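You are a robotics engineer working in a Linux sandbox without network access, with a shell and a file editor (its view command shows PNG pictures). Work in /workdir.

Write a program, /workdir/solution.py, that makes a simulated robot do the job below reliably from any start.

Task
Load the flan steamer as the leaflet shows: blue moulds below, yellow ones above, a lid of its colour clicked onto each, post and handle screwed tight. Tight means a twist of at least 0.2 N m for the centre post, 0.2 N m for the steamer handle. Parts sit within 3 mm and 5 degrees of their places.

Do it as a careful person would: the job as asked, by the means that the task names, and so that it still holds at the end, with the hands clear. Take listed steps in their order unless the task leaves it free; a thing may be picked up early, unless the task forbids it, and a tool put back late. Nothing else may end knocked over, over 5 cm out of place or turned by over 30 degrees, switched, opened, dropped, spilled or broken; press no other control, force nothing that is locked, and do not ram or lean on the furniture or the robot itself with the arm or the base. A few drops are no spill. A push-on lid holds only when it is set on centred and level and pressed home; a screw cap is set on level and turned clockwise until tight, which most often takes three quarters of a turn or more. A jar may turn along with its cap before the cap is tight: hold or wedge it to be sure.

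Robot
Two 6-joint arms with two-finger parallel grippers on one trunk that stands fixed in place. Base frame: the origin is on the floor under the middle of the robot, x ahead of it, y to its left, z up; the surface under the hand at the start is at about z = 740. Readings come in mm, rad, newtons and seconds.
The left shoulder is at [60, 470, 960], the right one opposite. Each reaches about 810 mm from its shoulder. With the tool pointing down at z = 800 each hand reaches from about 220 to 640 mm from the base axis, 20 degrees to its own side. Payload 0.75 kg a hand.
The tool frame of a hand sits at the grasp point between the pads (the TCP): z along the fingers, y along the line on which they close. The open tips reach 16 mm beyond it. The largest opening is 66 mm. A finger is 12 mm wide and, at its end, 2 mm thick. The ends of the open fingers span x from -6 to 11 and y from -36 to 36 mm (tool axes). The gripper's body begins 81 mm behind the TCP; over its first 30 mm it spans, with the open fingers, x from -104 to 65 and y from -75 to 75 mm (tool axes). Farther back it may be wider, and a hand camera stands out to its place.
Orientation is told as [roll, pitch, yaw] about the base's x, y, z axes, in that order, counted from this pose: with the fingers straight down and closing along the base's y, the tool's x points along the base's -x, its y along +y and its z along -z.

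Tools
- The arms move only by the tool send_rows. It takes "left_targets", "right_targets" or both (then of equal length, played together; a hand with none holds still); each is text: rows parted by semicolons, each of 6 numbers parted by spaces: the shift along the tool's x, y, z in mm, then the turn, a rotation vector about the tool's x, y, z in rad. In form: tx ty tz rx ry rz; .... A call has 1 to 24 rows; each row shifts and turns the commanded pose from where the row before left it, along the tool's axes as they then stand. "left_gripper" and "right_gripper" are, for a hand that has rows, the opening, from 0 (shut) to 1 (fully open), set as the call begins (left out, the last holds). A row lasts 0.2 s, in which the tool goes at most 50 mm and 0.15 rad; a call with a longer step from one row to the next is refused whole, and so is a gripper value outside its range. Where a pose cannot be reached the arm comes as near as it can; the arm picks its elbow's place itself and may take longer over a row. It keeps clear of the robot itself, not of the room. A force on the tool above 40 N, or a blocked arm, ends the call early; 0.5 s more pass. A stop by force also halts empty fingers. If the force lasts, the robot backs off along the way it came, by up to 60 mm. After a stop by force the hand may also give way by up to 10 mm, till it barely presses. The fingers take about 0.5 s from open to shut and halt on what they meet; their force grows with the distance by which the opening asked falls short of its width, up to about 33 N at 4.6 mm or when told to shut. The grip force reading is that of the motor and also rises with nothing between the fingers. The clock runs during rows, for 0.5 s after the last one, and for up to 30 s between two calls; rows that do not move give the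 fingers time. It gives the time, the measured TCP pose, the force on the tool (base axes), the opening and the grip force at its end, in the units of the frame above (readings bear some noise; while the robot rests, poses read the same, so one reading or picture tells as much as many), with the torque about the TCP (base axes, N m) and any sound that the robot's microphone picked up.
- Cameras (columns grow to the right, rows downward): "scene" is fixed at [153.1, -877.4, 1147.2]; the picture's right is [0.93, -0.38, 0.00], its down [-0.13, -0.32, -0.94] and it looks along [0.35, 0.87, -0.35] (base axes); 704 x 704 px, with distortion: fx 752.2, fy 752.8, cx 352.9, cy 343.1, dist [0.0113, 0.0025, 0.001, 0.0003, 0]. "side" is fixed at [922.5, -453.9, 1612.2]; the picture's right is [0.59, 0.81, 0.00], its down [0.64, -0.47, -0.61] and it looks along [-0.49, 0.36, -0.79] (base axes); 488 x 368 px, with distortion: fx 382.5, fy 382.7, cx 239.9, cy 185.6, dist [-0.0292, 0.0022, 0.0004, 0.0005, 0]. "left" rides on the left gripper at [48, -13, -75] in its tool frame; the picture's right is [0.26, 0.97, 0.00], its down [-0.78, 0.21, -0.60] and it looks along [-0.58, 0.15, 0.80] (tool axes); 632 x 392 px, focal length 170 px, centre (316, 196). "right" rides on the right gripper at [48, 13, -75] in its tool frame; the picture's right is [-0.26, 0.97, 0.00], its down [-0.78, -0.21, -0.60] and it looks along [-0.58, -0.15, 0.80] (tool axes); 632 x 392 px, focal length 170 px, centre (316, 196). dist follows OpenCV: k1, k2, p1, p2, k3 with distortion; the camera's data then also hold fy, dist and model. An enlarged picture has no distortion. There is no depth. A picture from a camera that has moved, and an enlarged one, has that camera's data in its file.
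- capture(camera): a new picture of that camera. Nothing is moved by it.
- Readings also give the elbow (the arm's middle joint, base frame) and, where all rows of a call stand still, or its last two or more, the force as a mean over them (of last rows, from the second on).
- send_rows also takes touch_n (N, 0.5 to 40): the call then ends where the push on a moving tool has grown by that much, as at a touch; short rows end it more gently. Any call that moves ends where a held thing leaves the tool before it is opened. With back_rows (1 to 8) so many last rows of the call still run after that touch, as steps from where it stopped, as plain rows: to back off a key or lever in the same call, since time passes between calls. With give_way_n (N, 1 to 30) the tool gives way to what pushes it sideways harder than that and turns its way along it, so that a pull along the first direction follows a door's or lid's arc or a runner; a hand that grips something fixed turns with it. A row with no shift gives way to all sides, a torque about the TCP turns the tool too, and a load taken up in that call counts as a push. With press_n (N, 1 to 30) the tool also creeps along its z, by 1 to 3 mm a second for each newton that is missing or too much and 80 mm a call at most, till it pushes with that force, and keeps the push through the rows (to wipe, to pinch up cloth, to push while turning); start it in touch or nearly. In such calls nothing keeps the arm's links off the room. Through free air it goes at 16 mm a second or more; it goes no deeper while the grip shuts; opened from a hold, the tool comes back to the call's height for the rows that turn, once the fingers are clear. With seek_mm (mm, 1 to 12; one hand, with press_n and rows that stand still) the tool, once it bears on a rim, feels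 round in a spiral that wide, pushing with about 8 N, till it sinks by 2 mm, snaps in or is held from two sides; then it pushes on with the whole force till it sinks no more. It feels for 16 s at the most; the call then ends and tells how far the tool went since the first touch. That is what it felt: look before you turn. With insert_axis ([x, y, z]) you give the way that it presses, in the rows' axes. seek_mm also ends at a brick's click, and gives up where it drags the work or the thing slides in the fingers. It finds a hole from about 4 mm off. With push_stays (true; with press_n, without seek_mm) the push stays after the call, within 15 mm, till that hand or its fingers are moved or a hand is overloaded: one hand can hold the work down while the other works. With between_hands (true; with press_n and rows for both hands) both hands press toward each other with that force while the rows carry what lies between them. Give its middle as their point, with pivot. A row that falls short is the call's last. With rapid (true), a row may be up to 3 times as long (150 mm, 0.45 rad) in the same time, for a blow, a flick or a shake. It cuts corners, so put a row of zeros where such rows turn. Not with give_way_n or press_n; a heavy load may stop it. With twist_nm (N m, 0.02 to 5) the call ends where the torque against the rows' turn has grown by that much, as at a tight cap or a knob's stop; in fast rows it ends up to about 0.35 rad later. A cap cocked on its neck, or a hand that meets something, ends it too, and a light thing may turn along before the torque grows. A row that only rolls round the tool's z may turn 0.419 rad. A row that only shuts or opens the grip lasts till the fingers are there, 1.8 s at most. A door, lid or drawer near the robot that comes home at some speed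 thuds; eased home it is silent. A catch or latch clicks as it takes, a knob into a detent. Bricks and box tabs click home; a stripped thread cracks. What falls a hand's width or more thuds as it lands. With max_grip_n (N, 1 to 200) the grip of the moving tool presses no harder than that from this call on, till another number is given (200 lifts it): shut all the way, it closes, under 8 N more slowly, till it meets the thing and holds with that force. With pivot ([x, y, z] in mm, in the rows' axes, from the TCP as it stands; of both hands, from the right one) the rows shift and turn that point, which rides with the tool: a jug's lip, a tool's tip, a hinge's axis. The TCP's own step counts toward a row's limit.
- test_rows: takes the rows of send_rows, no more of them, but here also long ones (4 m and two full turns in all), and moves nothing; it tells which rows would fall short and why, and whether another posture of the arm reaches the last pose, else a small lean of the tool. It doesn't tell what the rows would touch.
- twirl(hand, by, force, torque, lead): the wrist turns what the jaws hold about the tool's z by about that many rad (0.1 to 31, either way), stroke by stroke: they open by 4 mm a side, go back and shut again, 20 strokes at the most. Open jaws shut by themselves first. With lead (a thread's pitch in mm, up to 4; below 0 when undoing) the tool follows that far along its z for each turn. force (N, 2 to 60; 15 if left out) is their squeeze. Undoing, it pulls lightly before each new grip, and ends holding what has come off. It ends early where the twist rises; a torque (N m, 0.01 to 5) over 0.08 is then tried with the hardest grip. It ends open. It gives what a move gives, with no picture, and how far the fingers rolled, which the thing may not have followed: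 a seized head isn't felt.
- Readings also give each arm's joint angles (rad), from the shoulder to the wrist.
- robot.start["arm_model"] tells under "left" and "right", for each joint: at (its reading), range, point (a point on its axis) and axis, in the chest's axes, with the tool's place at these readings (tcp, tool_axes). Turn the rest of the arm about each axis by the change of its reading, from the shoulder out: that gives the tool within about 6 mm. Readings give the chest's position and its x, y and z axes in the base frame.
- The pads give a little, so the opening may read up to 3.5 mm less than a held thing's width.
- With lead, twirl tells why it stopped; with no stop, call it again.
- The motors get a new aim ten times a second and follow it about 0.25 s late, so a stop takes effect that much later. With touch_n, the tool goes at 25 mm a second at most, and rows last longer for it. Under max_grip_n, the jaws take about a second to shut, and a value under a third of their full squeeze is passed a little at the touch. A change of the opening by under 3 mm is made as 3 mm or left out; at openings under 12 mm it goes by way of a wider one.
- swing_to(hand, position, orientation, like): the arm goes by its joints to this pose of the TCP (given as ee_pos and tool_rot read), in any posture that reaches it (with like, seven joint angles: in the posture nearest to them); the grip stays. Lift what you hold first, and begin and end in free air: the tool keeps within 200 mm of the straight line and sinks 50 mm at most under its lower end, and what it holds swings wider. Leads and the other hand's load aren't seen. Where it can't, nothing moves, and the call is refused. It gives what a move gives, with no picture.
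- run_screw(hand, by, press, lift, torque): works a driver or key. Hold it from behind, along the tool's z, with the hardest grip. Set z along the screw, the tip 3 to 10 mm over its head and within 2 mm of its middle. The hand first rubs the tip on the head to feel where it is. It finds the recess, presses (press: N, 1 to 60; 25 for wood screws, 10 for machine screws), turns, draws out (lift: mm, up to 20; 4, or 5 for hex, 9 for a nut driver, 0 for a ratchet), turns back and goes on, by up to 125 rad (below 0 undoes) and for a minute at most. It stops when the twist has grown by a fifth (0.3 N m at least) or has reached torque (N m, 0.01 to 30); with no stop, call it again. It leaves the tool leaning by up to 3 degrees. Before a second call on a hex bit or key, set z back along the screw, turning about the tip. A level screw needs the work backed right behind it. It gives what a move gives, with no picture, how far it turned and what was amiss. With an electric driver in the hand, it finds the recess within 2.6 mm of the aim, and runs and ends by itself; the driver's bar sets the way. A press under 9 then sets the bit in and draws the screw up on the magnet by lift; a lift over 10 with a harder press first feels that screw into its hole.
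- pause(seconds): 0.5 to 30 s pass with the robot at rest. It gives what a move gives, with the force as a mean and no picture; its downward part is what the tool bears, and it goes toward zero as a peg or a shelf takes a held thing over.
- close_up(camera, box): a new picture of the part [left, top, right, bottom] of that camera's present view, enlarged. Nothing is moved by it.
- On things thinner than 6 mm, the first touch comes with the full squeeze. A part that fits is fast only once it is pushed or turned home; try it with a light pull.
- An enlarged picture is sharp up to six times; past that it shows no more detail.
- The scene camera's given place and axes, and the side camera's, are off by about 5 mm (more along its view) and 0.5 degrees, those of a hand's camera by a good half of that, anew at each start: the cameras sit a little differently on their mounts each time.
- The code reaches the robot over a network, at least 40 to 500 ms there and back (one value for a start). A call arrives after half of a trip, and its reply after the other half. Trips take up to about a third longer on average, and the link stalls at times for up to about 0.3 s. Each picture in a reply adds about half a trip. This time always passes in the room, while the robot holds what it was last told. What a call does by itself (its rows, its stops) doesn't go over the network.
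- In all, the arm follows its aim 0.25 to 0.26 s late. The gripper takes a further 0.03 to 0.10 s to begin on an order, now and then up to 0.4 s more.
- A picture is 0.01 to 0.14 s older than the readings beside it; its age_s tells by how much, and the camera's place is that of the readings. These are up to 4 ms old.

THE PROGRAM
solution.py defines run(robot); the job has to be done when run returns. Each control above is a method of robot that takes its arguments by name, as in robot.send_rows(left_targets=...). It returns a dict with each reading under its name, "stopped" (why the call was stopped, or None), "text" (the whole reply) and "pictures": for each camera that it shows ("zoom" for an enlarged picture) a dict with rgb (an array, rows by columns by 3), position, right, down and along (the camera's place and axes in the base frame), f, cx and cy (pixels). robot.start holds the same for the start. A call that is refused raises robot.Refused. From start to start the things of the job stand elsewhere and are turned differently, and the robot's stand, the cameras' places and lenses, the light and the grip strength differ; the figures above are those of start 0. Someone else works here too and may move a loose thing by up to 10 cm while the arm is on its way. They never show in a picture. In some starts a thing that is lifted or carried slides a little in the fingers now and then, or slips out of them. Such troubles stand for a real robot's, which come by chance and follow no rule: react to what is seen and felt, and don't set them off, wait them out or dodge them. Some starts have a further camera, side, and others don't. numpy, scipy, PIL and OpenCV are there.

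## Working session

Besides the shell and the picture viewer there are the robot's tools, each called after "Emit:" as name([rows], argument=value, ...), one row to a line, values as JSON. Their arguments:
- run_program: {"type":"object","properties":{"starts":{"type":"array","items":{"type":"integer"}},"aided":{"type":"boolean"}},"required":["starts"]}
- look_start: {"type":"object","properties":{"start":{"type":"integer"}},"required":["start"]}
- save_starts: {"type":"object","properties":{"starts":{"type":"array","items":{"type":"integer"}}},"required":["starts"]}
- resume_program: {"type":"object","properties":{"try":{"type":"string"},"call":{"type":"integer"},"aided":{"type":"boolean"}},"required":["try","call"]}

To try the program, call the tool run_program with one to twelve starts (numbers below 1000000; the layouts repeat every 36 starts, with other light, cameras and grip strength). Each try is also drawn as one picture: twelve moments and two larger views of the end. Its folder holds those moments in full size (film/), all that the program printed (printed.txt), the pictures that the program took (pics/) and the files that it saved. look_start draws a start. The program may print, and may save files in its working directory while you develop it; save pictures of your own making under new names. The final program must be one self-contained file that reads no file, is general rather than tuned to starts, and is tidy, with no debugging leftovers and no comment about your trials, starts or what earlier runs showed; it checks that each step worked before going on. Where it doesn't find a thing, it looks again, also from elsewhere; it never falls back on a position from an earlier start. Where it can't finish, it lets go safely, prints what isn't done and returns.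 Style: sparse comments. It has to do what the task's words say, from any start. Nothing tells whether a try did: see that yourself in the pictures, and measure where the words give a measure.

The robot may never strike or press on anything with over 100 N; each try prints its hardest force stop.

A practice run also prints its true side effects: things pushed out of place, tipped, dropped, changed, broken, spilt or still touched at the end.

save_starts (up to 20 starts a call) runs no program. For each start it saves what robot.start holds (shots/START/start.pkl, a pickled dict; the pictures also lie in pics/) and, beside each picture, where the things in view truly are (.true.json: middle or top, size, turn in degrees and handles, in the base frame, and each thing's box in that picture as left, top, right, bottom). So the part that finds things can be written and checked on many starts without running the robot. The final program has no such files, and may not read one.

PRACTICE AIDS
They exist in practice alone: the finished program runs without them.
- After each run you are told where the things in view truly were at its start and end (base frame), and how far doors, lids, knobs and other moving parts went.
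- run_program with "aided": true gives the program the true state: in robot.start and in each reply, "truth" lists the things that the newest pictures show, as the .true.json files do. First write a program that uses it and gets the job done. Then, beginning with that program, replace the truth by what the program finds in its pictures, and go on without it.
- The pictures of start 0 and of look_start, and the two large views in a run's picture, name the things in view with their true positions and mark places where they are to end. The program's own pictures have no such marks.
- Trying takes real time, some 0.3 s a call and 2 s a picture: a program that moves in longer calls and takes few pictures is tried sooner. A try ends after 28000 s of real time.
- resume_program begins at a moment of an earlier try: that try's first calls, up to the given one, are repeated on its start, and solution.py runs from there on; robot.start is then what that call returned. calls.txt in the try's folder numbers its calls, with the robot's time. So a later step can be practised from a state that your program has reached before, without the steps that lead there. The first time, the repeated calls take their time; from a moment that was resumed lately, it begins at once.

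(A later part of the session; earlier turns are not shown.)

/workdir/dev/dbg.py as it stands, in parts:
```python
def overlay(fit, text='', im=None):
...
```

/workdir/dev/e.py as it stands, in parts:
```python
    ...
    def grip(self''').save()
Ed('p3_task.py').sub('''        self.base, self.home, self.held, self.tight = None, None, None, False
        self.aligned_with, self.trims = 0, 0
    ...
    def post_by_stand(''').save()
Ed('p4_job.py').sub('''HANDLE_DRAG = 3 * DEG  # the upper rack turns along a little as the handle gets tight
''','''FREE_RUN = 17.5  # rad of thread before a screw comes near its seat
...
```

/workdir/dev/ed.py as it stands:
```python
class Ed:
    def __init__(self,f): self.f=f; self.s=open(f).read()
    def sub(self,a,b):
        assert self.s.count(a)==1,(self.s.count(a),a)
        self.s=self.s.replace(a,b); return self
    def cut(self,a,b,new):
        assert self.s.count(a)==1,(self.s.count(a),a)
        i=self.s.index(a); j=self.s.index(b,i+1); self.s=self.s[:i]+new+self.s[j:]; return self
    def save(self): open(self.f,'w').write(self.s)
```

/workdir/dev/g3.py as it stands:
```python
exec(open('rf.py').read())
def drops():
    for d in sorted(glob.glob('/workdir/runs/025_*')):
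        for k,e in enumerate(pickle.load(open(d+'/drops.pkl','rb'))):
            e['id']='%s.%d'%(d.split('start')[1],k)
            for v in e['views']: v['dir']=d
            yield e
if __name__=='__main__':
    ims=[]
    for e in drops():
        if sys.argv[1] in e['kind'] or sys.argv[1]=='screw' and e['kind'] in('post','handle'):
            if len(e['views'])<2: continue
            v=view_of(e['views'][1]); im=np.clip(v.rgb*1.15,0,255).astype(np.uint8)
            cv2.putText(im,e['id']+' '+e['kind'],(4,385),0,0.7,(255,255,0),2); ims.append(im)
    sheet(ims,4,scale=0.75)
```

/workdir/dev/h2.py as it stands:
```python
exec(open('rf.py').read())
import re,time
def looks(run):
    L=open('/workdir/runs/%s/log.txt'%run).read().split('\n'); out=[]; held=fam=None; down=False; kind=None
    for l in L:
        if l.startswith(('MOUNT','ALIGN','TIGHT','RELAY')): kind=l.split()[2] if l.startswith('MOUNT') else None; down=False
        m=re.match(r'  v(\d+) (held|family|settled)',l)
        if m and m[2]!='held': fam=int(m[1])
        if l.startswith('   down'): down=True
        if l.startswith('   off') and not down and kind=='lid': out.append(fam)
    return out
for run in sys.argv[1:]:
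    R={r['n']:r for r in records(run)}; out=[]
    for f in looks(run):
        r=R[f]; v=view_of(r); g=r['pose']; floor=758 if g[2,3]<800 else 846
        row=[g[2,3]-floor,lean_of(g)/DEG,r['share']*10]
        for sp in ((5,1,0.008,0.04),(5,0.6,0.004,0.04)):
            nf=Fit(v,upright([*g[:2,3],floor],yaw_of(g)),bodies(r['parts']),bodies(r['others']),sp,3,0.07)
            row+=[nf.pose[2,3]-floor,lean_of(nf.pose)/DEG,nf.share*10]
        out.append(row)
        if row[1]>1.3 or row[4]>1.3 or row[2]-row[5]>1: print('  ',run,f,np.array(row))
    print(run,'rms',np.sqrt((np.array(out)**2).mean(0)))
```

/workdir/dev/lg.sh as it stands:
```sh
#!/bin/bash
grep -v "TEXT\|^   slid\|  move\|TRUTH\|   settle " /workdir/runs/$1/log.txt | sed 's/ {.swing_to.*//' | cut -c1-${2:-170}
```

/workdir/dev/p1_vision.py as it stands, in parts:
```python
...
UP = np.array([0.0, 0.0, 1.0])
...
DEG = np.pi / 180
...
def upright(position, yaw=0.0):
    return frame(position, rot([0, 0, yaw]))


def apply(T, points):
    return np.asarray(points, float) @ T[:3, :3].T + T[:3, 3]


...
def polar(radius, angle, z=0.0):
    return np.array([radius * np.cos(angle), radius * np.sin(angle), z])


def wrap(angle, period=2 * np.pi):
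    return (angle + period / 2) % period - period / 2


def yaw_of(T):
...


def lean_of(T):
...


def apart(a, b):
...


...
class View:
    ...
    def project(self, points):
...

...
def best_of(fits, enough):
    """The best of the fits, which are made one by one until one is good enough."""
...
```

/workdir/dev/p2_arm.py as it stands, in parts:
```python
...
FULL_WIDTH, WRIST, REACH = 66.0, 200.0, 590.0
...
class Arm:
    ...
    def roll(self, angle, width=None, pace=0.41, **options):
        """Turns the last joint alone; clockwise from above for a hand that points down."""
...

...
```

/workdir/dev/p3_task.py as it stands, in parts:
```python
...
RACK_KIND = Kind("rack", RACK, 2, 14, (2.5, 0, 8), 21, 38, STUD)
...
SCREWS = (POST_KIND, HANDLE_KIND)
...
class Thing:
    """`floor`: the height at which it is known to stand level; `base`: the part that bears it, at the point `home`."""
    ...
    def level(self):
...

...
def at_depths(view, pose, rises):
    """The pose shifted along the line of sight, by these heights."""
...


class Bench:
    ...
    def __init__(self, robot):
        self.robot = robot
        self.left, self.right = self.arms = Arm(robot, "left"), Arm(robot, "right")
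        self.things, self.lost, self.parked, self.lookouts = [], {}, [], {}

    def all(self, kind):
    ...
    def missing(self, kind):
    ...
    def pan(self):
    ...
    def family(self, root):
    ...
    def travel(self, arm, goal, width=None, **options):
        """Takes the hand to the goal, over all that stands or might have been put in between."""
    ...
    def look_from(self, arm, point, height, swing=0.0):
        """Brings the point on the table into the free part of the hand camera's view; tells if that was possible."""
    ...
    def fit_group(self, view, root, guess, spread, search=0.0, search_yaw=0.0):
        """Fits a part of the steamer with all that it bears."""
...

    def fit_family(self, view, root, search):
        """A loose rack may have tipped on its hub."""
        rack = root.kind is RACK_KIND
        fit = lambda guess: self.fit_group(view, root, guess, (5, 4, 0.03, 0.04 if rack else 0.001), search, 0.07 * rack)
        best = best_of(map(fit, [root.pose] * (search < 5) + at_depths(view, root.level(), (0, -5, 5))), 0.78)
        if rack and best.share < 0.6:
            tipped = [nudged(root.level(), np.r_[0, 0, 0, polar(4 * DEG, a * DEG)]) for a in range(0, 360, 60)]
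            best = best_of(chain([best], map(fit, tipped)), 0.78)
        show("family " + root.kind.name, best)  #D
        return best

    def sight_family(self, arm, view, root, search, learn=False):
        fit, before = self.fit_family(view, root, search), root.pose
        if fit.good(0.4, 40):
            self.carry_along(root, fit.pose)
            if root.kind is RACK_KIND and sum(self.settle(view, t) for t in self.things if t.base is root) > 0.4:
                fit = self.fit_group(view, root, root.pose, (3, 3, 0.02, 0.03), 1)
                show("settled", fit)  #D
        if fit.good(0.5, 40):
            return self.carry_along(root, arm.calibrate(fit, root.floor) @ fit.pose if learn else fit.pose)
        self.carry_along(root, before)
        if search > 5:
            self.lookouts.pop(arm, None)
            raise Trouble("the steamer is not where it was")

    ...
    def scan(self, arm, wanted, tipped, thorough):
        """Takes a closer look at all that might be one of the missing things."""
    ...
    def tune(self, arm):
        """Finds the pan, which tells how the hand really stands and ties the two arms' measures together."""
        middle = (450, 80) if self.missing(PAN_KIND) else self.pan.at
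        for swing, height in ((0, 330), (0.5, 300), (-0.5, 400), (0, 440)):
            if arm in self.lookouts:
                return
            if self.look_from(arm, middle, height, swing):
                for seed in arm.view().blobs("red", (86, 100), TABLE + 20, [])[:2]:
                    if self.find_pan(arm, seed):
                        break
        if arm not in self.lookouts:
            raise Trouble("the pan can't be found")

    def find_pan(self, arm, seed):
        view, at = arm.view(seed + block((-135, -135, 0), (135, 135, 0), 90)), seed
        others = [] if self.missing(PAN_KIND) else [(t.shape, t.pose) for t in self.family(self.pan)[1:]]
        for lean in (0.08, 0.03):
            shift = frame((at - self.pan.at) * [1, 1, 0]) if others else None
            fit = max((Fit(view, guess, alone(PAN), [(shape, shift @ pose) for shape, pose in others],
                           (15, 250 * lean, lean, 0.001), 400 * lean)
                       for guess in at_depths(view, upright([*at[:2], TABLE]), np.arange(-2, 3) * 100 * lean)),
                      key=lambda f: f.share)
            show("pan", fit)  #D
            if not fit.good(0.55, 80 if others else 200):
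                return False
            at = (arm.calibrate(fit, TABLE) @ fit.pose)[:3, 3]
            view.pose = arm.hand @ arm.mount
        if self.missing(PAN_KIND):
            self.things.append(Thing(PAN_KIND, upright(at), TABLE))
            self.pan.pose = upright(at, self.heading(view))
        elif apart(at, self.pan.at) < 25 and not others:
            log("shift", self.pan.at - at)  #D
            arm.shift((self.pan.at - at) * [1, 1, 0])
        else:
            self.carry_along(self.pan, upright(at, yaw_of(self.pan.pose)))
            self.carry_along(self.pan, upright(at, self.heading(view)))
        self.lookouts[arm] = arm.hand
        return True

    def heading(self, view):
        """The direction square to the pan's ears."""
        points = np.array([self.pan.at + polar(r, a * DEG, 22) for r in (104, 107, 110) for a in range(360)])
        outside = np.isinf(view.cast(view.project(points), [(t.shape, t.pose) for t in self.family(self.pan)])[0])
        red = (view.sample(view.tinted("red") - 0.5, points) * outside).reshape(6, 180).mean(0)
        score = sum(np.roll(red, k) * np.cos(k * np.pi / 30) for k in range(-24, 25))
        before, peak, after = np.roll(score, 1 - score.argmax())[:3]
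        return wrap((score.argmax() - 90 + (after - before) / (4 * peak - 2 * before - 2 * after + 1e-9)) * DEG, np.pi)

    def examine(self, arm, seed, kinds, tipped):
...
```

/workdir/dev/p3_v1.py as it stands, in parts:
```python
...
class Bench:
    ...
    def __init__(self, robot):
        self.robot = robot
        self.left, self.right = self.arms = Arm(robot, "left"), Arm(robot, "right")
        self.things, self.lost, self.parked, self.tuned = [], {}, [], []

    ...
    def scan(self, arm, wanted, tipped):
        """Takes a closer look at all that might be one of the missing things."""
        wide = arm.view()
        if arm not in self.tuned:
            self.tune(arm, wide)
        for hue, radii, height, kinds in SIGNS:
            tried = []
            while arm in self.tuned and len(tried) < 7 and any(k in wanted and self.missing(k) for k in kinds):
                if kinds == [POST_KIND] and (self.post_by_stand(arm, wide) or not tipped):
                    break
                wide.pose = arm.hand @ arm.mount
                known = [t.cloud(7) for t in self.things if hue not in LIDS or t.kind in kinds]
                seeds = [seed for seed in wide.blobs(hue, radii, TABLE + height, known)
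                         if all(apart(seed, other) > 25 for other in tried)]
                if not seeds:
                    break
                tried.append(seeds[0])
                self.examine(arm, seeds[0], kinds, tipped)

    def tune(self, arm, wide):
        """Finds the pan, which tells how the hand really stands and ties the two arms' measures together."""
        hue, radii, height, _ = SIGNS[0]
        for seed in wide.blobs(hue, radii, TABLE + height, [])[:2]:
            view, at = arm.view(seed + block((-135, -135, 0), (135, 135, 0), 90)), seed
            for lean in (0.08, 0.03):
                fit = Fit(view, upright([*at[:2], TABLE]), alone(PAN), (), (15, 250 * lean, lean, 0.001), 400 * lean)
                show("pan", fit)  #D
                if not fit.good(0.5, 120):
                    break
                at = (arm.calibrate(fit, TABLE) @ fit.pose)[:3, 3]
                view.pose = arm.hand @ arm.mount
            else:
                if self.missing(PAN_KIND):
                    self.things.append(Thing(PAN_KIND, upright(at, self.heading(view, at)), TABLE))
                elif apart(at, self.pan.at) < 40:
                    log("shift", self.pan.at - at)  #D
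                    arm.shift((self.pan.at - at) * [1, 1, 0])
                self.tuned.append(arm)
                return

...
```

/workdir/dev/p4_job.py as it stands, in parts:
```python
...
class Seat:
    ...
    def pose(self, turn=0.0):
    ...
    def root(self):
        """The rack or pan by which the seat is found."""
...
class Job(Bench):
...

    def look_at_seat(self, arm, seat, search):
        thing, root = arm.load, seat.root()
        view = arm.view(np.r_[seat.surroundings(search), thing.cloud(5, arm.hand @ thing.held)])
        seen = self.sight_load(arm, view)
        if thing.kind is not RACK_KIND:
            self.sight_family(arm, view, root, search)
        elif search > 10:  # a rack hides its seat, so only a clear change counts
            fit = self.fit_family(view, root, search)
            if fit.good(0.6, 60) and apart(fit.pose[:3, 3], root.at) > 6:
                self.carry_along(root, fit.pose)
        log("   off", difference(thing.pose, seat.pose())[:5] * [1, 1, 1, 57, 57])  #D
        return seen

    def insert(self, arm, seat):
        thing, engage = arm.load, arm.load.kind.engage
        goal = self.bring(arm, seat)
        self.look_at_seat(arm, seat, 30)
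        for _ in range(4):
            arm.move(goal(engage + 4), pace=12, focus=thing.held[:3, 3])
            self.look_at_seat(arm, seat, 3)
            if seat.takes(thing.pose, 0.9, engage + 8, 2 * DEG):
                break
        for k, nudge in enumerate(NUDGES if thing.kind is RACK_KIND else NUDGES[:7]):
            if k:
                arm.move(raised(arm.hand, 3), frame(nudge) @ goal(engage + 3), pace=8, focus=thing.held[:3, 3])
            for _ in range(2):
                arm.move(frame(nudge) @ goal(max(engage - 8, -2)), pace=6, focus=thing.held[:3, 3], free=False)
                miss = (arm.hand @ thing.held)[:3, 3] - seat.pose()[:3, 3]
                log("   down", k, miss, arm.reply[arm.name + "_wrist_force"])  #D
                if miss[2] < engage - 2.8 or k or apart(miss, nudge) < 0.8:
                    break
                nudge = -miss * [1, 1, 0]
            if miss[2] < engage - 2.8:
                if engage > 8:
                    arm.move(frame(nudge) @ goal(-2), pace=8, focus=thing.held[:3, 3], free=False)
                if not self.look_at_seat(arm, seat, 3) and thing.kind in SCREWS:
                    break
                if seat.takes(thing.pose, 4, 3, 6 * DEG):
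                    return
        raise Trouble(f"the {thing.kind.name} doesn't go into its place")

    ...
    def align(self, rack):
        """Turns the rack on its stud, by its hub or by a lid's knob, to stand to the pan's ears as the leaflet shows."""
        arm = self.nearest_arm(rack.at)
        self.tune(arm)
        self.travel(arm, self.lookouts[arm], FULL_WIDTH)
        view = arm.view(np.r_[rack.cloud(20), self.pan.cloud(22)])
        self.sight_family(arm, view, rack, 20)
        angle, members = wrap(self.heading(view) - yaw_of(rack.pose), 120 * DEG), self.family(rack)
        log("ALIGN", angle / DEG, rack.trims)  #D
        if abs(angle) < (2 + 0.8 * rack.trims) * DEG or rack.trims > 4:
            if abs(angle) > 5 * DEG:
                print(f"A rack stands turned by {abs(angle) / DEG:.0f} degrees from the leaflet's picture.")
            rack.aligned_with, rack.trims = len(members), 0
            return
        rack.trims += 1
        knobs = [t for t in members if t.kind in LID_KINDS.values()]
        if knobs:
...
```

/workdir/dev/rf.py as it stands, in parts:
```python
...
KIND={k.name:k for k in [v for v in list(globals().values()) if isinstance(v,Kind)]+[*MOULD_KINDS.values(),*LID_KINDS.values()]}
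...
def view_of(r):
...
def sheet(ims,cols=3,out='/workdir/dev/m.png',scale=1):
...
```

```bash
cd /workdir/dev; sed -i 's/for sp in ((5,1,0.008,0.04),(5,0.6,0.004,0.04)):/for sp in ((5,4,0.004,0.04),(5,2.5,0.006,0.04)):/; s/nf=Fit(v,upright(\[\*g\[:2,3\],floor\],yaw_of(g)),bodies(r\[.parts.\]),bodies(r\[.others.\]),sp,3,0.07)/nf=best_of((Fit(v,gs,bodies(r["parts"]),bodies(r["others"]),sp,3,0.07) for gs in at_depths(v,upright([*g[:2,3],floor],yaw_of(g)),(0,-5,5))),0.78)/' h2.py; python h2.py 026_start49 026_start51 026_start46 026_start48 026_start52 026_start54 026_start55 026_start42 023_start0 023_start3| cut -c1-150
```

```text
   026_start49 137 [-2.7  2.2  7.8 -0.9  0.1  7.4 -1.   0.2  7.5]
   026_start49 140 [-2.6  2.   6.9  0.4  0.4  6.4  0.4  0.5  6.5]
   026_start49 142 [-1.4  2.7  7.  -0.4  0.2  6.6 -0.3  0.4  6.6]
   026_start49 144 [-1.5  1.8  7.9 -0.5  0.1  7.4 -0.7  0.3  7.8]
   026_start49 156 [-1.1  2.3  7.8 -1.   0.3  7.7 -1.2  0.5  7.8]
   026_start49 158 [-3.5  2.8  8.2 -1.4  0.2  8.1 -1.6  0.3  8.1]
   026_start49 160 [-3.2  2.5  8.3 -1.4  0.1  7.6 -1.5  0.2  7.6]
   026_start49 169 [-2.8  2.5  8.4 -0.9  0.4  8.1 -1.1  0.8  7.9]
   026_start49 171 [-3.3  3.1  7.8 -0.7  0.4  7.4 -1.1  0.7  7.5]
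   026_start49 173 [-3.   2.9  8.3 -0.6  0.3  7.6 -0.3  0.5  7.1]
   026_start49 175 [-2.6  2.7  8.2 -0.3  0.3  7.4 -0.7  0.5  7.6]
   026_start49 182 [-3.5  3.7  8.7  1.6  0.1  7.  -1.9  0.4  7.1]
   026_start49 184 [-3.6  2.7  8.4 -1.5  0.1  7.7  1.   0.5  7.6]
026_start49 rms [2.1 1.9 8.  1.1 0.3 7.7 1.1 0.5 7.7]
   026_start51 179 [-1.   1.5  7.6 -0.6  0.2  7.6 -0.6  0.3  7.7]
026_start51 rms [1.3 0.6 7.9 1.3 0.3 7.9 1.3 0.4 7.9]
026_start46 rms [2.1 0.5 7.8 2.2 0.3 7.8 2.1 0.3 7.8]
   026_start48 133 [1.6 2.3 8.5 0.2 0.2 7.5 1.3 2.  8.9]
   026_start48 135 [1.5 2.4 9.1 0.  0.1 8.1 0.  0.1 8.1]
   026_start48 138 [ 1.1  1.8  9.2 -0.   0.2  8.1  0.1  0.3  8.1]
   026_start48 141 [1.2 1.  9.4 0.3 0.2 8.4 0.3 0.3 8.4]
   026_start48 315 [-1.   1.5  8.  -0.3  0.7  8.1 -0.4  0.9  8. ]
026_start48 rms [0.9 1.  8.2 0.7 0.3 7.9 0.7 0.6 8. ]
026_start52 rms [0.9 0.5 7.7 0.9 0.4 7.7 0.9 0.4 7.7]
   026_start54 139 [-1.9  1.6  7.2 -0.1  0.6  6.9 -0.6  0.9  7.2]
   026_start54 142 [-1.   2.2  6.7 -0.6  0.5  6.8 -0.4  0.6  7. ]
   026_start54 145 [-1.4  2.2  7.5  0.1  0.9  6.3 -0.1  1.2  6.7]
026_start54 rms [1.  0.9 7.7 0.9 0.4 7.6 0.9 0.5 7.6]
026_start55 rms [0.6 0.4 8.3 0.7 0.3 8.2 0.6 0.4 8.3]
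   026_start42 130 [0.7 1.6 8.4 0.4 0.2 7.7 0.4 0.6 8.2]
   026_start42 266 [-0.2  1.7  8.3  0.1  0.5  8.1  0.   0.9  8. ]
026_start42 rms [0.6 0.7 7.9 0.5 0.3 7.8 0.5 0.4 7.9]
   023_start0 144 [1.  1.7 7.8 1.7 0.6 6.6 1.6 0.8 6.7]
   023_start0 146 [-1.3  1.6  7.  -0.5  0.1  6.7 -0.2  0.3  6.9]
   023_start0 148 [-1.4  1.8  7.1 -0.4  0.1  6.6 -0.5  0.1  6.6]
   023_start0 150 [-1.9  1.7  6.9 -0.5  0.1  6.7 -0.5  0.2  6.6]
   023_start0 307 [-1.   2.2  7.9  0.3  0.1  7.6  0.2  0.2  7.5]
   023_start0 309 [-1.1  2.8  7.9  0.7  0.1  7.7  0.7  0.1  7.6]
   023_start0 311 [-1.   2.7  7.8  0.6  0.1  7.6  0.6  0.1  7.6]
   023_start0 313 [-1.1  2.7  7.9  0.4  0.1  7.8  0.4  0.2  7.8]
023_start0 rms [0.9 1.3 8.  0.6 0.2 7.8 0.6 0.3 7.8]
   023_start3 141 [1.2 1.6 8.  0.9 0.2 7.  1.4 0.1 6.8]
   023_start3 274 [-0.5  1.8  6.6  0.1  0.4  6.3  0.1  0.7  6.4]
   023_start3 277 [-0.3  1.3  7.2  0.8  0.6  6.3  0.1  1.1  7.1]
   023_start3 282 [-0.2  1.3  8.1  0.3  0.2  7.1  0.1  0.2  7. ]
023_start3 rms [0.9 0.8 8.1 0.9 0.3 7.9 0.9 0.4 7.9]
```

```bash
cd /workdir/dev; python - <<'EOF'
from ed import Ed
e=Ed('p3_task.py')
e.sub("self.things, self.lost, self.parked, self.lookouts = [], {}, [], {}","self.things, self.lost, self.parked, self.tuned = [], {}, [], []")
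e.sub('''    def fit_family(self, view, root, search):
        """A loose rack may have tipped on its hub."""
        rack = root.kind is RACK_KIND
        fit = lambda guess: self.fit_group(view, root, guess, (5, 4, 0.03, 0.04 if rack else 0.001), search, 0.07 * rack)
        best = best_of(map(fit, [root.pose] * (search < 5) + at_depths(view, root.level(), (0, -5, 5))), 0.78)
''','''    def fit_family(self, view, root, search, steady=False):
        """A loose rack may have tipped on its hub, unless it is evenly loaded and untouched (`steady`)."""
        rack = root.kind is RACK_KIND
        spread = (5, 4, 0.004 if steady else 0.03, 0.04 if rack else 0.001)
        fit = lambda guess: self.fit_group(view, root, guess, spread, search, 0.07 * rack)
        guesses = [root.pose] * (search < 5 and not steady) + at_depths(view, root.level(), (0, -5, 5))
        best = best_of(map(fit, guesses), 0.78)
''')
e.sub('''    def sight_family(self, arm, view, root, search, learn=False):
        fit, before = self.fit_family(view, root, search), root.pose''','''    def sight_family(self, arm, view, root, search, learn=False, steady=False):
        fit, before = self.fit_family(view, root, search, steady), root.pose''')
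e.sub("(3, 3, 0.02, 0.03), 1)","(3, 3, 0.004 if steady else 0.02, 0.03), 1)")
e.sub("            self.lookouts.pop(arm, None)\n","            self.tuned = [other for other in self.tuned if other is not arm]\n")
e.sub("            if arm in self.lookouts:","            if arm in self.tuned:")
e.sub("        if arm not in self.lookouts:","        if arm not in self.tuned:")
e.sub("        self.lookouts[arm] = arm.hand\n","        self.tuned.append(arm)\n")
e.sub('''        """The direction square to the pan's ears."""
        points = np.array([self.pan.at + polar(r, a * DEG, 22) for r in (104, 107, 110) for a in range(360)])''','''        """The direction square to the pan's ears; where they are hidden, the one last seen."""
        points = np.array([self.pan.at + polar(r, a * DEG, 22) for r in (103, 106, 109) for a in range(360)])''')
e.sub('''        score = sum(np.roll(red, k) * np.cos(k * np.pi / 30) for k in range(-24, 25))
        before, peak, after = np.roll(score, 1 - score.argmax())[:3]
        return wrap((score.argmax() - 90 + (after - before) / (4 * peak - 2 * before - 2 * after + 1e-9)) * DEG, np.pi)
''','''        score = sum(np.roll(red, k) * np.clip((14.3 - abs(k)) / 2, -1, 1) for k in range(-30, 31))
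        near = np.roll(score, 5 - score.argmax())[:11]
        if near[5] < 6 or near[5] - max(near[0], near[10]) < 1.4:
            return yaw_of(self.pan.pose)
        return wrap((score.argmax() - 90 + (near[6] - near[4]) / (4 * near[5] - 2 * near[4] - 2 * near[6] + 1e-9)) * DEG, np.pi)
''')
e.save()
e=Ed('p4_job.py')
e.sub("    def look_at_seat(self, arm, seat, search):","    def look_at_seat(self, arm, seat, search, touching=False):")
e.sub("            self.sight_family(arm, view, root, search)\n        elif","            self.sight_family(arm, view, root, search, steady=len(self.family(root)) > 3 and not touching)\n        elif")
e.sub("if not self.look_at_seat(arm, seat, 3) and thing.kind in SCREWS:","if not self.look_at_seat(arm, seat, 3, True) and thing.kind in SCREWS:")
e.sub('''        self.travel(arm, self.lookouts[arm], FULL_WIDTH)
''','''        self.look_from(arm, rack.at, 330)
''')
e.sub('''        angle, members = wrap(self.heading(view) - yaw_of(rack.pose), 120 * DEG), self.family(rack)
''','''        self.pan.pose = upright(self.pan.at, self.heading(view))
        angle, members = wrap(yaw_of(self.pan.pose) - yaw_of(rack.pose), 120 * DEG), self.family(rack)
''')
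e.save()
EOF
grep -n "lookouts" *.py | head; ./lg.sh 026_start48 | grep -B7 -A22 "slipped" | cut -c1-140
```

```text
   placed [ 0.7  0.4 -0.3  0.  -0.  -0. ]
MARK setting a blue mould in its place call 150 t 223.7
MOUNT blue mould [424.5 269.7 740.9] left tilt 15.0 [52.  0.  3.]
  v063 sight blue mould | [429.4 273.7 740.7] lean 0.3 yaw -5.6 sh 0.89 n 219
  v064 sight blue mould | [428.7 273.5 739.4] lean 0.2 yaw -5.6 sh 0.92 n 336
gripped blue mould 55.1 33.0
  v065 held blue mould | [428.1 273.1 764.7] lean 0.2 yaw -5.5 sh 0.88 n 256
TROUBLE the blue mould slipped out of the fingers
  v066 found blue lid 0.33 | [432.8 169.5 812.9] lean 88.2 yaw 1.8 sh 0.42 n 123
  v067 found blue mould 0.50 | [430.9 284.9 771.3] lean 83.0 yaw -6.5 sh 0.60 n 148
  v068 found blue lid 0.38 | [763.1 195.9 739. ] lean 5.1 yaw -0.7 sh 0.49 n 132
  v069 found blue mould 0.23 | [426.2 172.9 735.4] lean 1.3 yaw -9.6 sh 0.23 n 143
  v070 found blue mould 0.95 | [432.7 293.3 759.7] lean 80.7 yaw 10.3 sh 0.96 n 137
MARK setting a blue mould in its place call 172 t 266.4
RELAY blue mould [432.7 293.3 759.7] left [300.  215.9 740. ]
  v071 sight blue mould | [436.  290.3 762.4] lean 81.3 yaw 11.0 sh 0.79 n 230
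  v072 sight blue mould | [435.5 290.7 762.6] lean 81.4 yaw 11.0 sh 0.84 n 291
  v073 sight blue mould | [435.3 290.  762.8] lean 81.4 yaw 10.9 sh 0.82 n 295
gripped blue mould 55.1 32.9
  v074 held blue mould | [437.9 289.4 785.7] lean 79.0 yaw 9.0 sh 0.87 n 212
  v075 held blue mould | [297.9 215.8 795. ] lean 1.0 yaw 65.2 sh 1.00 n 216
   touch 7 6.08 [1.9, -0.7, 0.0]
   touch 1 1.06 [0.9, -0.5, 1.6]
   touch -4 0.37 [-3.6, 5.2, 9.5]
MARK setting a blue mould in its place call 191 t 320.1
MOUNT blue mould [301.4 215.8 740.4] left tilt 10.0 [52.  0.  3.]
  v076 sight blue mould | [302.4 215.8 740.2] lean 0.3 yaw 64.8 sh 0.95 n 217
  v077 sight blue mould | [301.8 216.5 740.1] lean 0.2 yaw 64.8 sh 0.97 n 343
gripped blue mould 54.6 32.4
  v078 held blue mould | [302.  217.9 764.7] lean 0.1 yaw 64.8 sh 0.92 n 267
--
ALIGN -1.75 1
MARK turning the rack call 370 t 570.2
MOUNT post [608.3 109.1 752.7] left tilt 25.0 [ 0.  0. 24.]
  v178 sight post | [609.8 113.6 749.9] lean 0.2 yaw 12.6 sh 0.91 n 113
  v179 found blue lid 0.21 | [753.6 207.4 734.9] lean 2.6 yaw -3.0 sh 0.42 n 110
  v180 sight post | [609.1 115.5 752.8] lean 0.1 yaw 12.8 sh 0.77 n 170
gripped post 28.4 32.8
TROUBLE the post slipped out of the fingers
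  v181 found post 0.88 | [611.6 112.9 750.5] lean 0.5 yaw -0.1 sh 0.97 n 128
MARK setting a post in its place call 385 t 590.1
MOUNT post [611.6 112.9 750.5] left tilt 25.0 [ 0.  0. 24.]
  v182 sight post | [610.  115.3 749.9] lean 0.1 yaw -0.0 sh 0.91 n 107
  v183 found blue lid 0.17 | [747.7 207.5 740.9] lean 5.5 yaw 0.3 sh 0.38 n 108
  v184 sight post | [609.2 115.7 753. ] lean 0.1 yaw -0.0 sh 0.81 n 173
gripped post 28.6 32.9
  v185 held post | [608.6 116.6 773.8] lean 2.0 yaw -0.0 sh 0.82 n 159
  v186 held post | [430.7  77.2 807. ] lean 0.4 yaw -13.5 sh 0.92 n 120
  v187 family rack | [435.9  79.6 758.4] lean 0.5 yaw 2.1 sh 0.87 n 330
  v188 settled | [435.9  79.6 758.5] lean 0.1 yaw 2.0 sh 0.87 n 325
   off [-5.2 -2.3 24.5 -0.4 -0.2]
  v189 held post | [436.7  80.6 793.9] lean 0.4 yaw -13.4 sh 0.84 n 117
  v190 family rack | [435.9  81.  757.7] lean 0.2 yaw 2.0 sh 0.88 n 333
   off [ 0.8 -0.3 12.2  0.3 -0.2]
   down 0 [-0.1 -0.7 -0.5] [-1.1, 1.9, 2.4]
  v191 held post | [435.1  80.8 781.2] lean 1.2 yaw -12.9 sh 0.88 n 111
  v192 family rack | [435.6  80.5 758.1] lean 0.1 yaw 2.1 sh 0.89 n 318
   off [-0.5  0.4 -0.9  0.8  0.8]
  v193 family rack | [434.8  80.9 757.3] lean 0.2 yaw 2.0 sh 0.91 n 411
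  v194 check post | [434.6  80.9 780.2] lean 0.1 yaw -12.9 sh 0.84 n 160
   placed [-0.3  0.1 -1.1  0.1 -0.   0. ]
```

```bash
cd /workdir/dev; cat > g4.py <<'EOF'
exec(open('g3.py').read().split("if __name__")[0])
import time
class FakeArm:
    def __init__(s, wide, zoom, side):
        s.wide,s.zoom=wide,zoom; s.hand=wide.pose.copy(); s.mount=np.eye(4); s.shoulder=np.array([60,470*side,960.])
    def view(s, pts=None):
        if pts is None: return s.wide
        c=np.mean(pts,axis=0); uv=s.zoom.project(c[None])[0]
        return s.zoom if (uv>40).all() and (uv<s.zoom.size-40).all() else s.wide
    def calibrate(s, fit, h): return np.eye(4)
SHOWN=[]
def show(name,f): SHOWN.append((name,f))
def trial(e):
    kind=KIND[e['kind']]; b=object.__new__(Job); b.things=[Thing(KIND[n],p,f) for n,p,f in e['things']]; b.lost={kind:e['lost']}; b.rejected=[]
    kind.count=len(b.all(kind))+1
    T=[t for t in e['truth'] if t['name'].split()[-1]==kind.name.split()[-1] and all(apart(t['centre'],u.at)>25 for u in b.things if u.kind.name.split()[-1]==kind.name.split()[-1])]
    T=sorted(T,key=lambda t:apart(t['centre'],e['lost']))[:1]; SHOWN.clear(); t0=time.time()
    for k in range(0,len(e['views']),2):
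        w,z=view_of(e['views'][k]),view_of(e['views'][k+1])
        b.left,b.right=b.arms=FakeArm(w,z,1),FakeArm(w,z,-1)
        b.scan(b.left,[kind],True,True)
        if not b.missing(kind): break
    tr='none' if not T else '%s tilt %d'%(np.array(T[0]['centre']).round(),T[0]['tilt'])
    if b.missing(kind):
        res='MISSED'; f=max(SHOWN,key=lambda s:float(s[0].split()[-1])) if SHOWN else None
    else:
        th=b.things[-1]; c=apply(th.pose,th.shape.height/2*UP); f=SHOWN[-1]
        ok=T and np.linalg.norm(c-T[0]['centre'])<20 and abs(lean_of(th.pose)/DEG-T[0]['tilt'])<10
        res=('ok    ' if ok else 'WRONG ' if T else '?     ')+'%s lean %d'%(c.round(),lean_of(th.pose)/DEG)
    print(e['id'].ljust(5),e['kind'].ljust(12),res.ljust(38),'truth',tr.ljust(30),'view',k//2,[s[0].split()[-1] for s in SHOWN],'%.0fs'%(time.time()-t0),flush=True)
    if f:
        im=overlay(f[1],None); cv2.putText(im,e['id']+' '+res[:6]+f[0][5:],(4,385),0,0.7,(255,255,0),2); return res,im
    return res,None
if __name__=='__main__':
    ims=[]; sel=sys.argv[1].split(',')
    for e in drops():
        if len(e['views'])>=2 and any(s in e['kind'] or s==e['id'] or s=='screw' and e['kind'] in('post','handle') for s in sel):
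            res,im=trial(e)
            if im is not None and (not res.startswith('ok') or len(sys.argv)>3): ims.append(im)
    if ims: sheet(ims,4,out=sys.argv[2],scale=0.75)
EOF
(timeout 560 python g4.py screw m1.png > o1.txt 2>&1 &  timeout 560 python g4.py mould,lid m2.png > o2.txt 2>&1; wait); cat o1.txt o2.txt
```

```text
10.0  post         MISSED                                 truth [406. 110. 795.] tilt 0        view 1 ['0.36', '0.38', '0.23', '0.37', '0.15', '0.27'] 23s
10.1  handle       ?     [597. 148. 790.] lean 0          truth none                           view 1 ['0.15', '0.31', '0.06', '0.68'] 11s
12.0  post         WRONG [484.  -9. 765.] lean 103        truth [521.  -5. 754.] tilt 84       view 0 ['0.44', '0.61'] 13s
12.1  handle       MISSED                                 truth none                           view 1 ['0.10', '0.36', '0.16', '0.32', '0.25'] 18s
13.0  post         WRONG [ 569. -105.  761.] lean 81      truth [462.  29. 760.] tilt 84       view 1 ['0.47', '0.25', '0.20', '0.49'] 16s
13.1  handle       ?     [570.   5. 779.] lean 0          truth none                           view 0 ['0.24', '0.85'] 3s
15.0  handle       ?     [497. 194. 752.] lean 80         truth none                           view 1 ['0.45', '0.31', '0.21', '0.90'] 18s
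16.0  post         WRONG [610.  13. 754.] lean 0          truth [499.  55. 765.] tilt 105      view 0 ['0.43'] 0s
18.0  post         WRONG [405. 158. 804.] lean 177        truth [441. 149. 795.] tilt 0        view 0 ['0.41', '0.49'] 16s
18.1  handle       ?     [648.  85. 784.] lean 0          truth none                           view 0 ['0.71'] 4s
19.0  post         ok    [599. 172. 799.] lean 0          truth [589. 168. 803.] tilt 0        view 0 ['0.92'] 7s
19.1  handle       MISSED                                 truth none                           view 1 ['0.14', '0.21', '0.21', '0.36'] 13s
2.0   post         WRONG [573.  97. 748.] lean 86         truth [523.  86. 770.] tilt 114      view 0 ['0.54'] 8s
2.1   handle       MISSED                                 truth none                           view 1 ['0.32', '0.22', '-0.01', '0.25', '0.33'] 21s
10.2  blue lid     ok    [365. 151. 776.] lean 37         truth [374. 158. 775.] tilt 37       view 0 ['0.90'] 17s
10.3  yellow lid   ok    [368. 365. 751.] lean 0          truth [374. 373. 752.] tilt 0        view 0 ['0.89'] 5s
10.4  blue lid     ok    [343.   2. 749.] lean 0          truth [355.  11. 752.] tilt 0        view 0 ['0.71'] 21s
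12.2  blue lid     ok    [458. 238. 771.] lean 62         truth [458. 241. 773.] tilt 63       view 0 ['0.94'] 17s
12.3  blue mould   MISSED                                 truth [480.  45. 771.] tilt 81       view 1 ['0.38', '0.11', '0.39', '0.46', '-0.06', '0.41'] 72s
12.4  yellow lid   ok    [552.  16. 752.] lean 2          truth [555.  19. 752.] tilt 0        view 0 ['0.84'] 17s
12.5  yellow mould ok    [ 366. -154.  763.] lean 82      truth [ 380. -161.  765.] tilt 81    view 0 ['0.93'] 12s
12.6  blue lid     WRONG [ 518. -110.  748.] lean 161     truth [ 532. -122.  762.] tilt 20    view 0 ['0.96'] 11s
12.7  blue mould   MISSED                                 truth [399. 227. 762.] tilt 0        view 1 ['0.73', '0.25', '0.34', '0.15', '0.33', '0.25'] 30s
13.2  blue lid     ok    [388. -72. 752.] lean 1          truth [376. -66. 752.] tilt 0        view 0 ['0.98'] 4s
13.3  blue mould   ok    [475. 451. 763.] lean 0          truth [474. 441. 762.] tilt 0        view 1 ['0.44', '0.56', '0.74'] 14s
13.4  yellow lid   ok    [413. 155. 775.] lean 29         truth [407. 147. 772.] tilt 29       view 0 ['0.90'] 6s
13.5  yellow mould ok    [349.   8. 767.] lean 0          truth [337.  14. 762.] tilt 0        view 0 ['0.98'] 6s
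13.6  blue lid     WRONG [479. 198. 753.] lean 149        truth [477. 195. 767.] tilt 31       view 0 ['0.98'] 7s
13.7  blue mould   ok    [ 561. -155.  772.] lean 94      truth [ 552. -145.  772.] tilt 95    view 0 ['0.90'] 7s
15.1  blue lid     ok    [ 475. -120.  760.] lean 10      truth [ 487. -115.  761.] tilt 10    view 0 ['0.95'] 6s
15.2  blue mould   ok    [375. 280. 764.] lean 81         truth [376. 287. 765.] tilt 81       view 0 ['0.87'] 7s
15.3  yellow lid   ok    [563. 294. 754.] lean 3          truth [563. 305. 754.] tilt 4        view 0 ['0.95'] 7s
15.4  yellow mould ok    [396. -60. 764.] lean 81         truth [402. -56. 765.] tilt 81       view 0 ['0.92'] 7s
15.5  blue lid     ok    [ 572. -143.  753.] lean 3       truth [ 584. -132.  755.] tilt 4     view 0 ['0.97'] 7s
15.6  blue mould   WRONG [374. 283. 757.] lean 82         truth [468.  -8. 786.] tilt 0        view 1 ['0.28', '0.19', '0.39', '0.67'] 22s
16.1  blue lid     ok    [ 450. -243.  753.] lean 145     truth [ 441. -249.  754.] tilt 146   view 0 ['0.79'] 5s
16.2  blue mould   ok    [366. 398. 761.] lean 80         truth [363. 395. 765.] tilt 81       view 1 ['0.87', '0.51', '0.65', '0.93'] 22s
16.3  yellow lid   ok    [352. -21. 754.] lean 1          truth [353. -23. 752.] tilt 0        view 0 ['0.79'] 5s
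16.4  yellow mould ok    [ 423. -212.  758.] lean 80      truth [ 411. -216.  765.] tilt 81    view 0 ['0.73'] 8s
16.5  blue lid     ok    [355. 207. 774.] lean 67         truth [354. 207. 773.] tilt 67       view 0 ['0.93'] 7s
16.6  blue mould   MISSED                                 truth [481. 118. 771.] tilt 81       view 1 ['0.33', '0.13', '0.53', '0.12', '0.24'] 34s
18.2  blue lid     WRONG [ 409. -386.  752.] lean 0       truth [ 388. -392.  752.] tilt 0     view 0 ['0.89'] 3s
18.3  blue mould   MISSED                                 truth [439. 248. 765.] tilt 0        view 1 ['0.20', '0.40'] 12s
18.4  yellow lid   ok    [391. 375. 752.] lean 0          truth [385. 373. 752.] tilt 0        view 0 ['0.88'] 3s
18.5  yellow mould ok    [327. -98. 761.] lean 0          truth [ 308. -101.  762.] tilt 0     view 0 ['0.98'] 2s
18.6  blue lid     WRONG [ 403. -167.  757.] lean 5       truth [ 383. -171.  759.] tilt 6     view 0 ['0.89'] 5s
18.7  blue mould   WRONG [ 501. -110.  766.] lean 13      truth [ 480. -120.  770.] tilt 15    view 0 ['0.74'] 6s
19.2  blue lid     MISSED                                 truth [-152. -239.   12.] tilt 180   view 1 ['-0.02', '0.02'] 10s
19.3  blue mould   ok    [287. 515. 762.] lean 82         truth [283. 510. 765.] tilt 81       view 1 ['0.28', '0.02', '0.94'] 15s
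19.4  yellow lid   ok    [410.  75. 770.] lean 24         truth [405.  70. 770.] tilt 24       view 0 ['0.86'] 5s
19.5  yellow mould ok    [394.  22. 762.] lean 0          truth [387.  17. 762.] tilt 0        view 0 ['0.96'] 3s
19.6  blue lid     ok    [ 605. -101.  767.] lean 10      truth [ 608. -115.  767.] tilt 12    view 0 ['0.95'] 7s
2.2   blue lid     ok    [ 332. -159.  774.] lean 58      truth [ 328. -162.  773.] tilt 59    view 0 ['0.94'] 6s
2.3   blue mould   MISSED                                 truth [390. 276. 762.] tilt 0        view 1 ['0.08', '0.22'] 10s
2.4   yellow lid   ok    [562. 331. 768.] lean 12         truth [562. 328. 768.] tilt 14       view 0 ['0.96'] 6s
2.5   yellow mould WRONG [374.  89. 782.] lean 1          truth [349.  72. 786.] tilt 0        view 0 ['0.90'] 5s
2.6   blue lid     ok    [335. 244. 796.] lean 12         truth [325. 232. 795.] tilt 13       view 0 ['0.95'] 7s
2.7   blue mould   MISSED                                 truth [424.  47. 776.] tilt 28       view 1 ['0.43', '0.17', '0.29', '0.35', '0.41'] 29s
```

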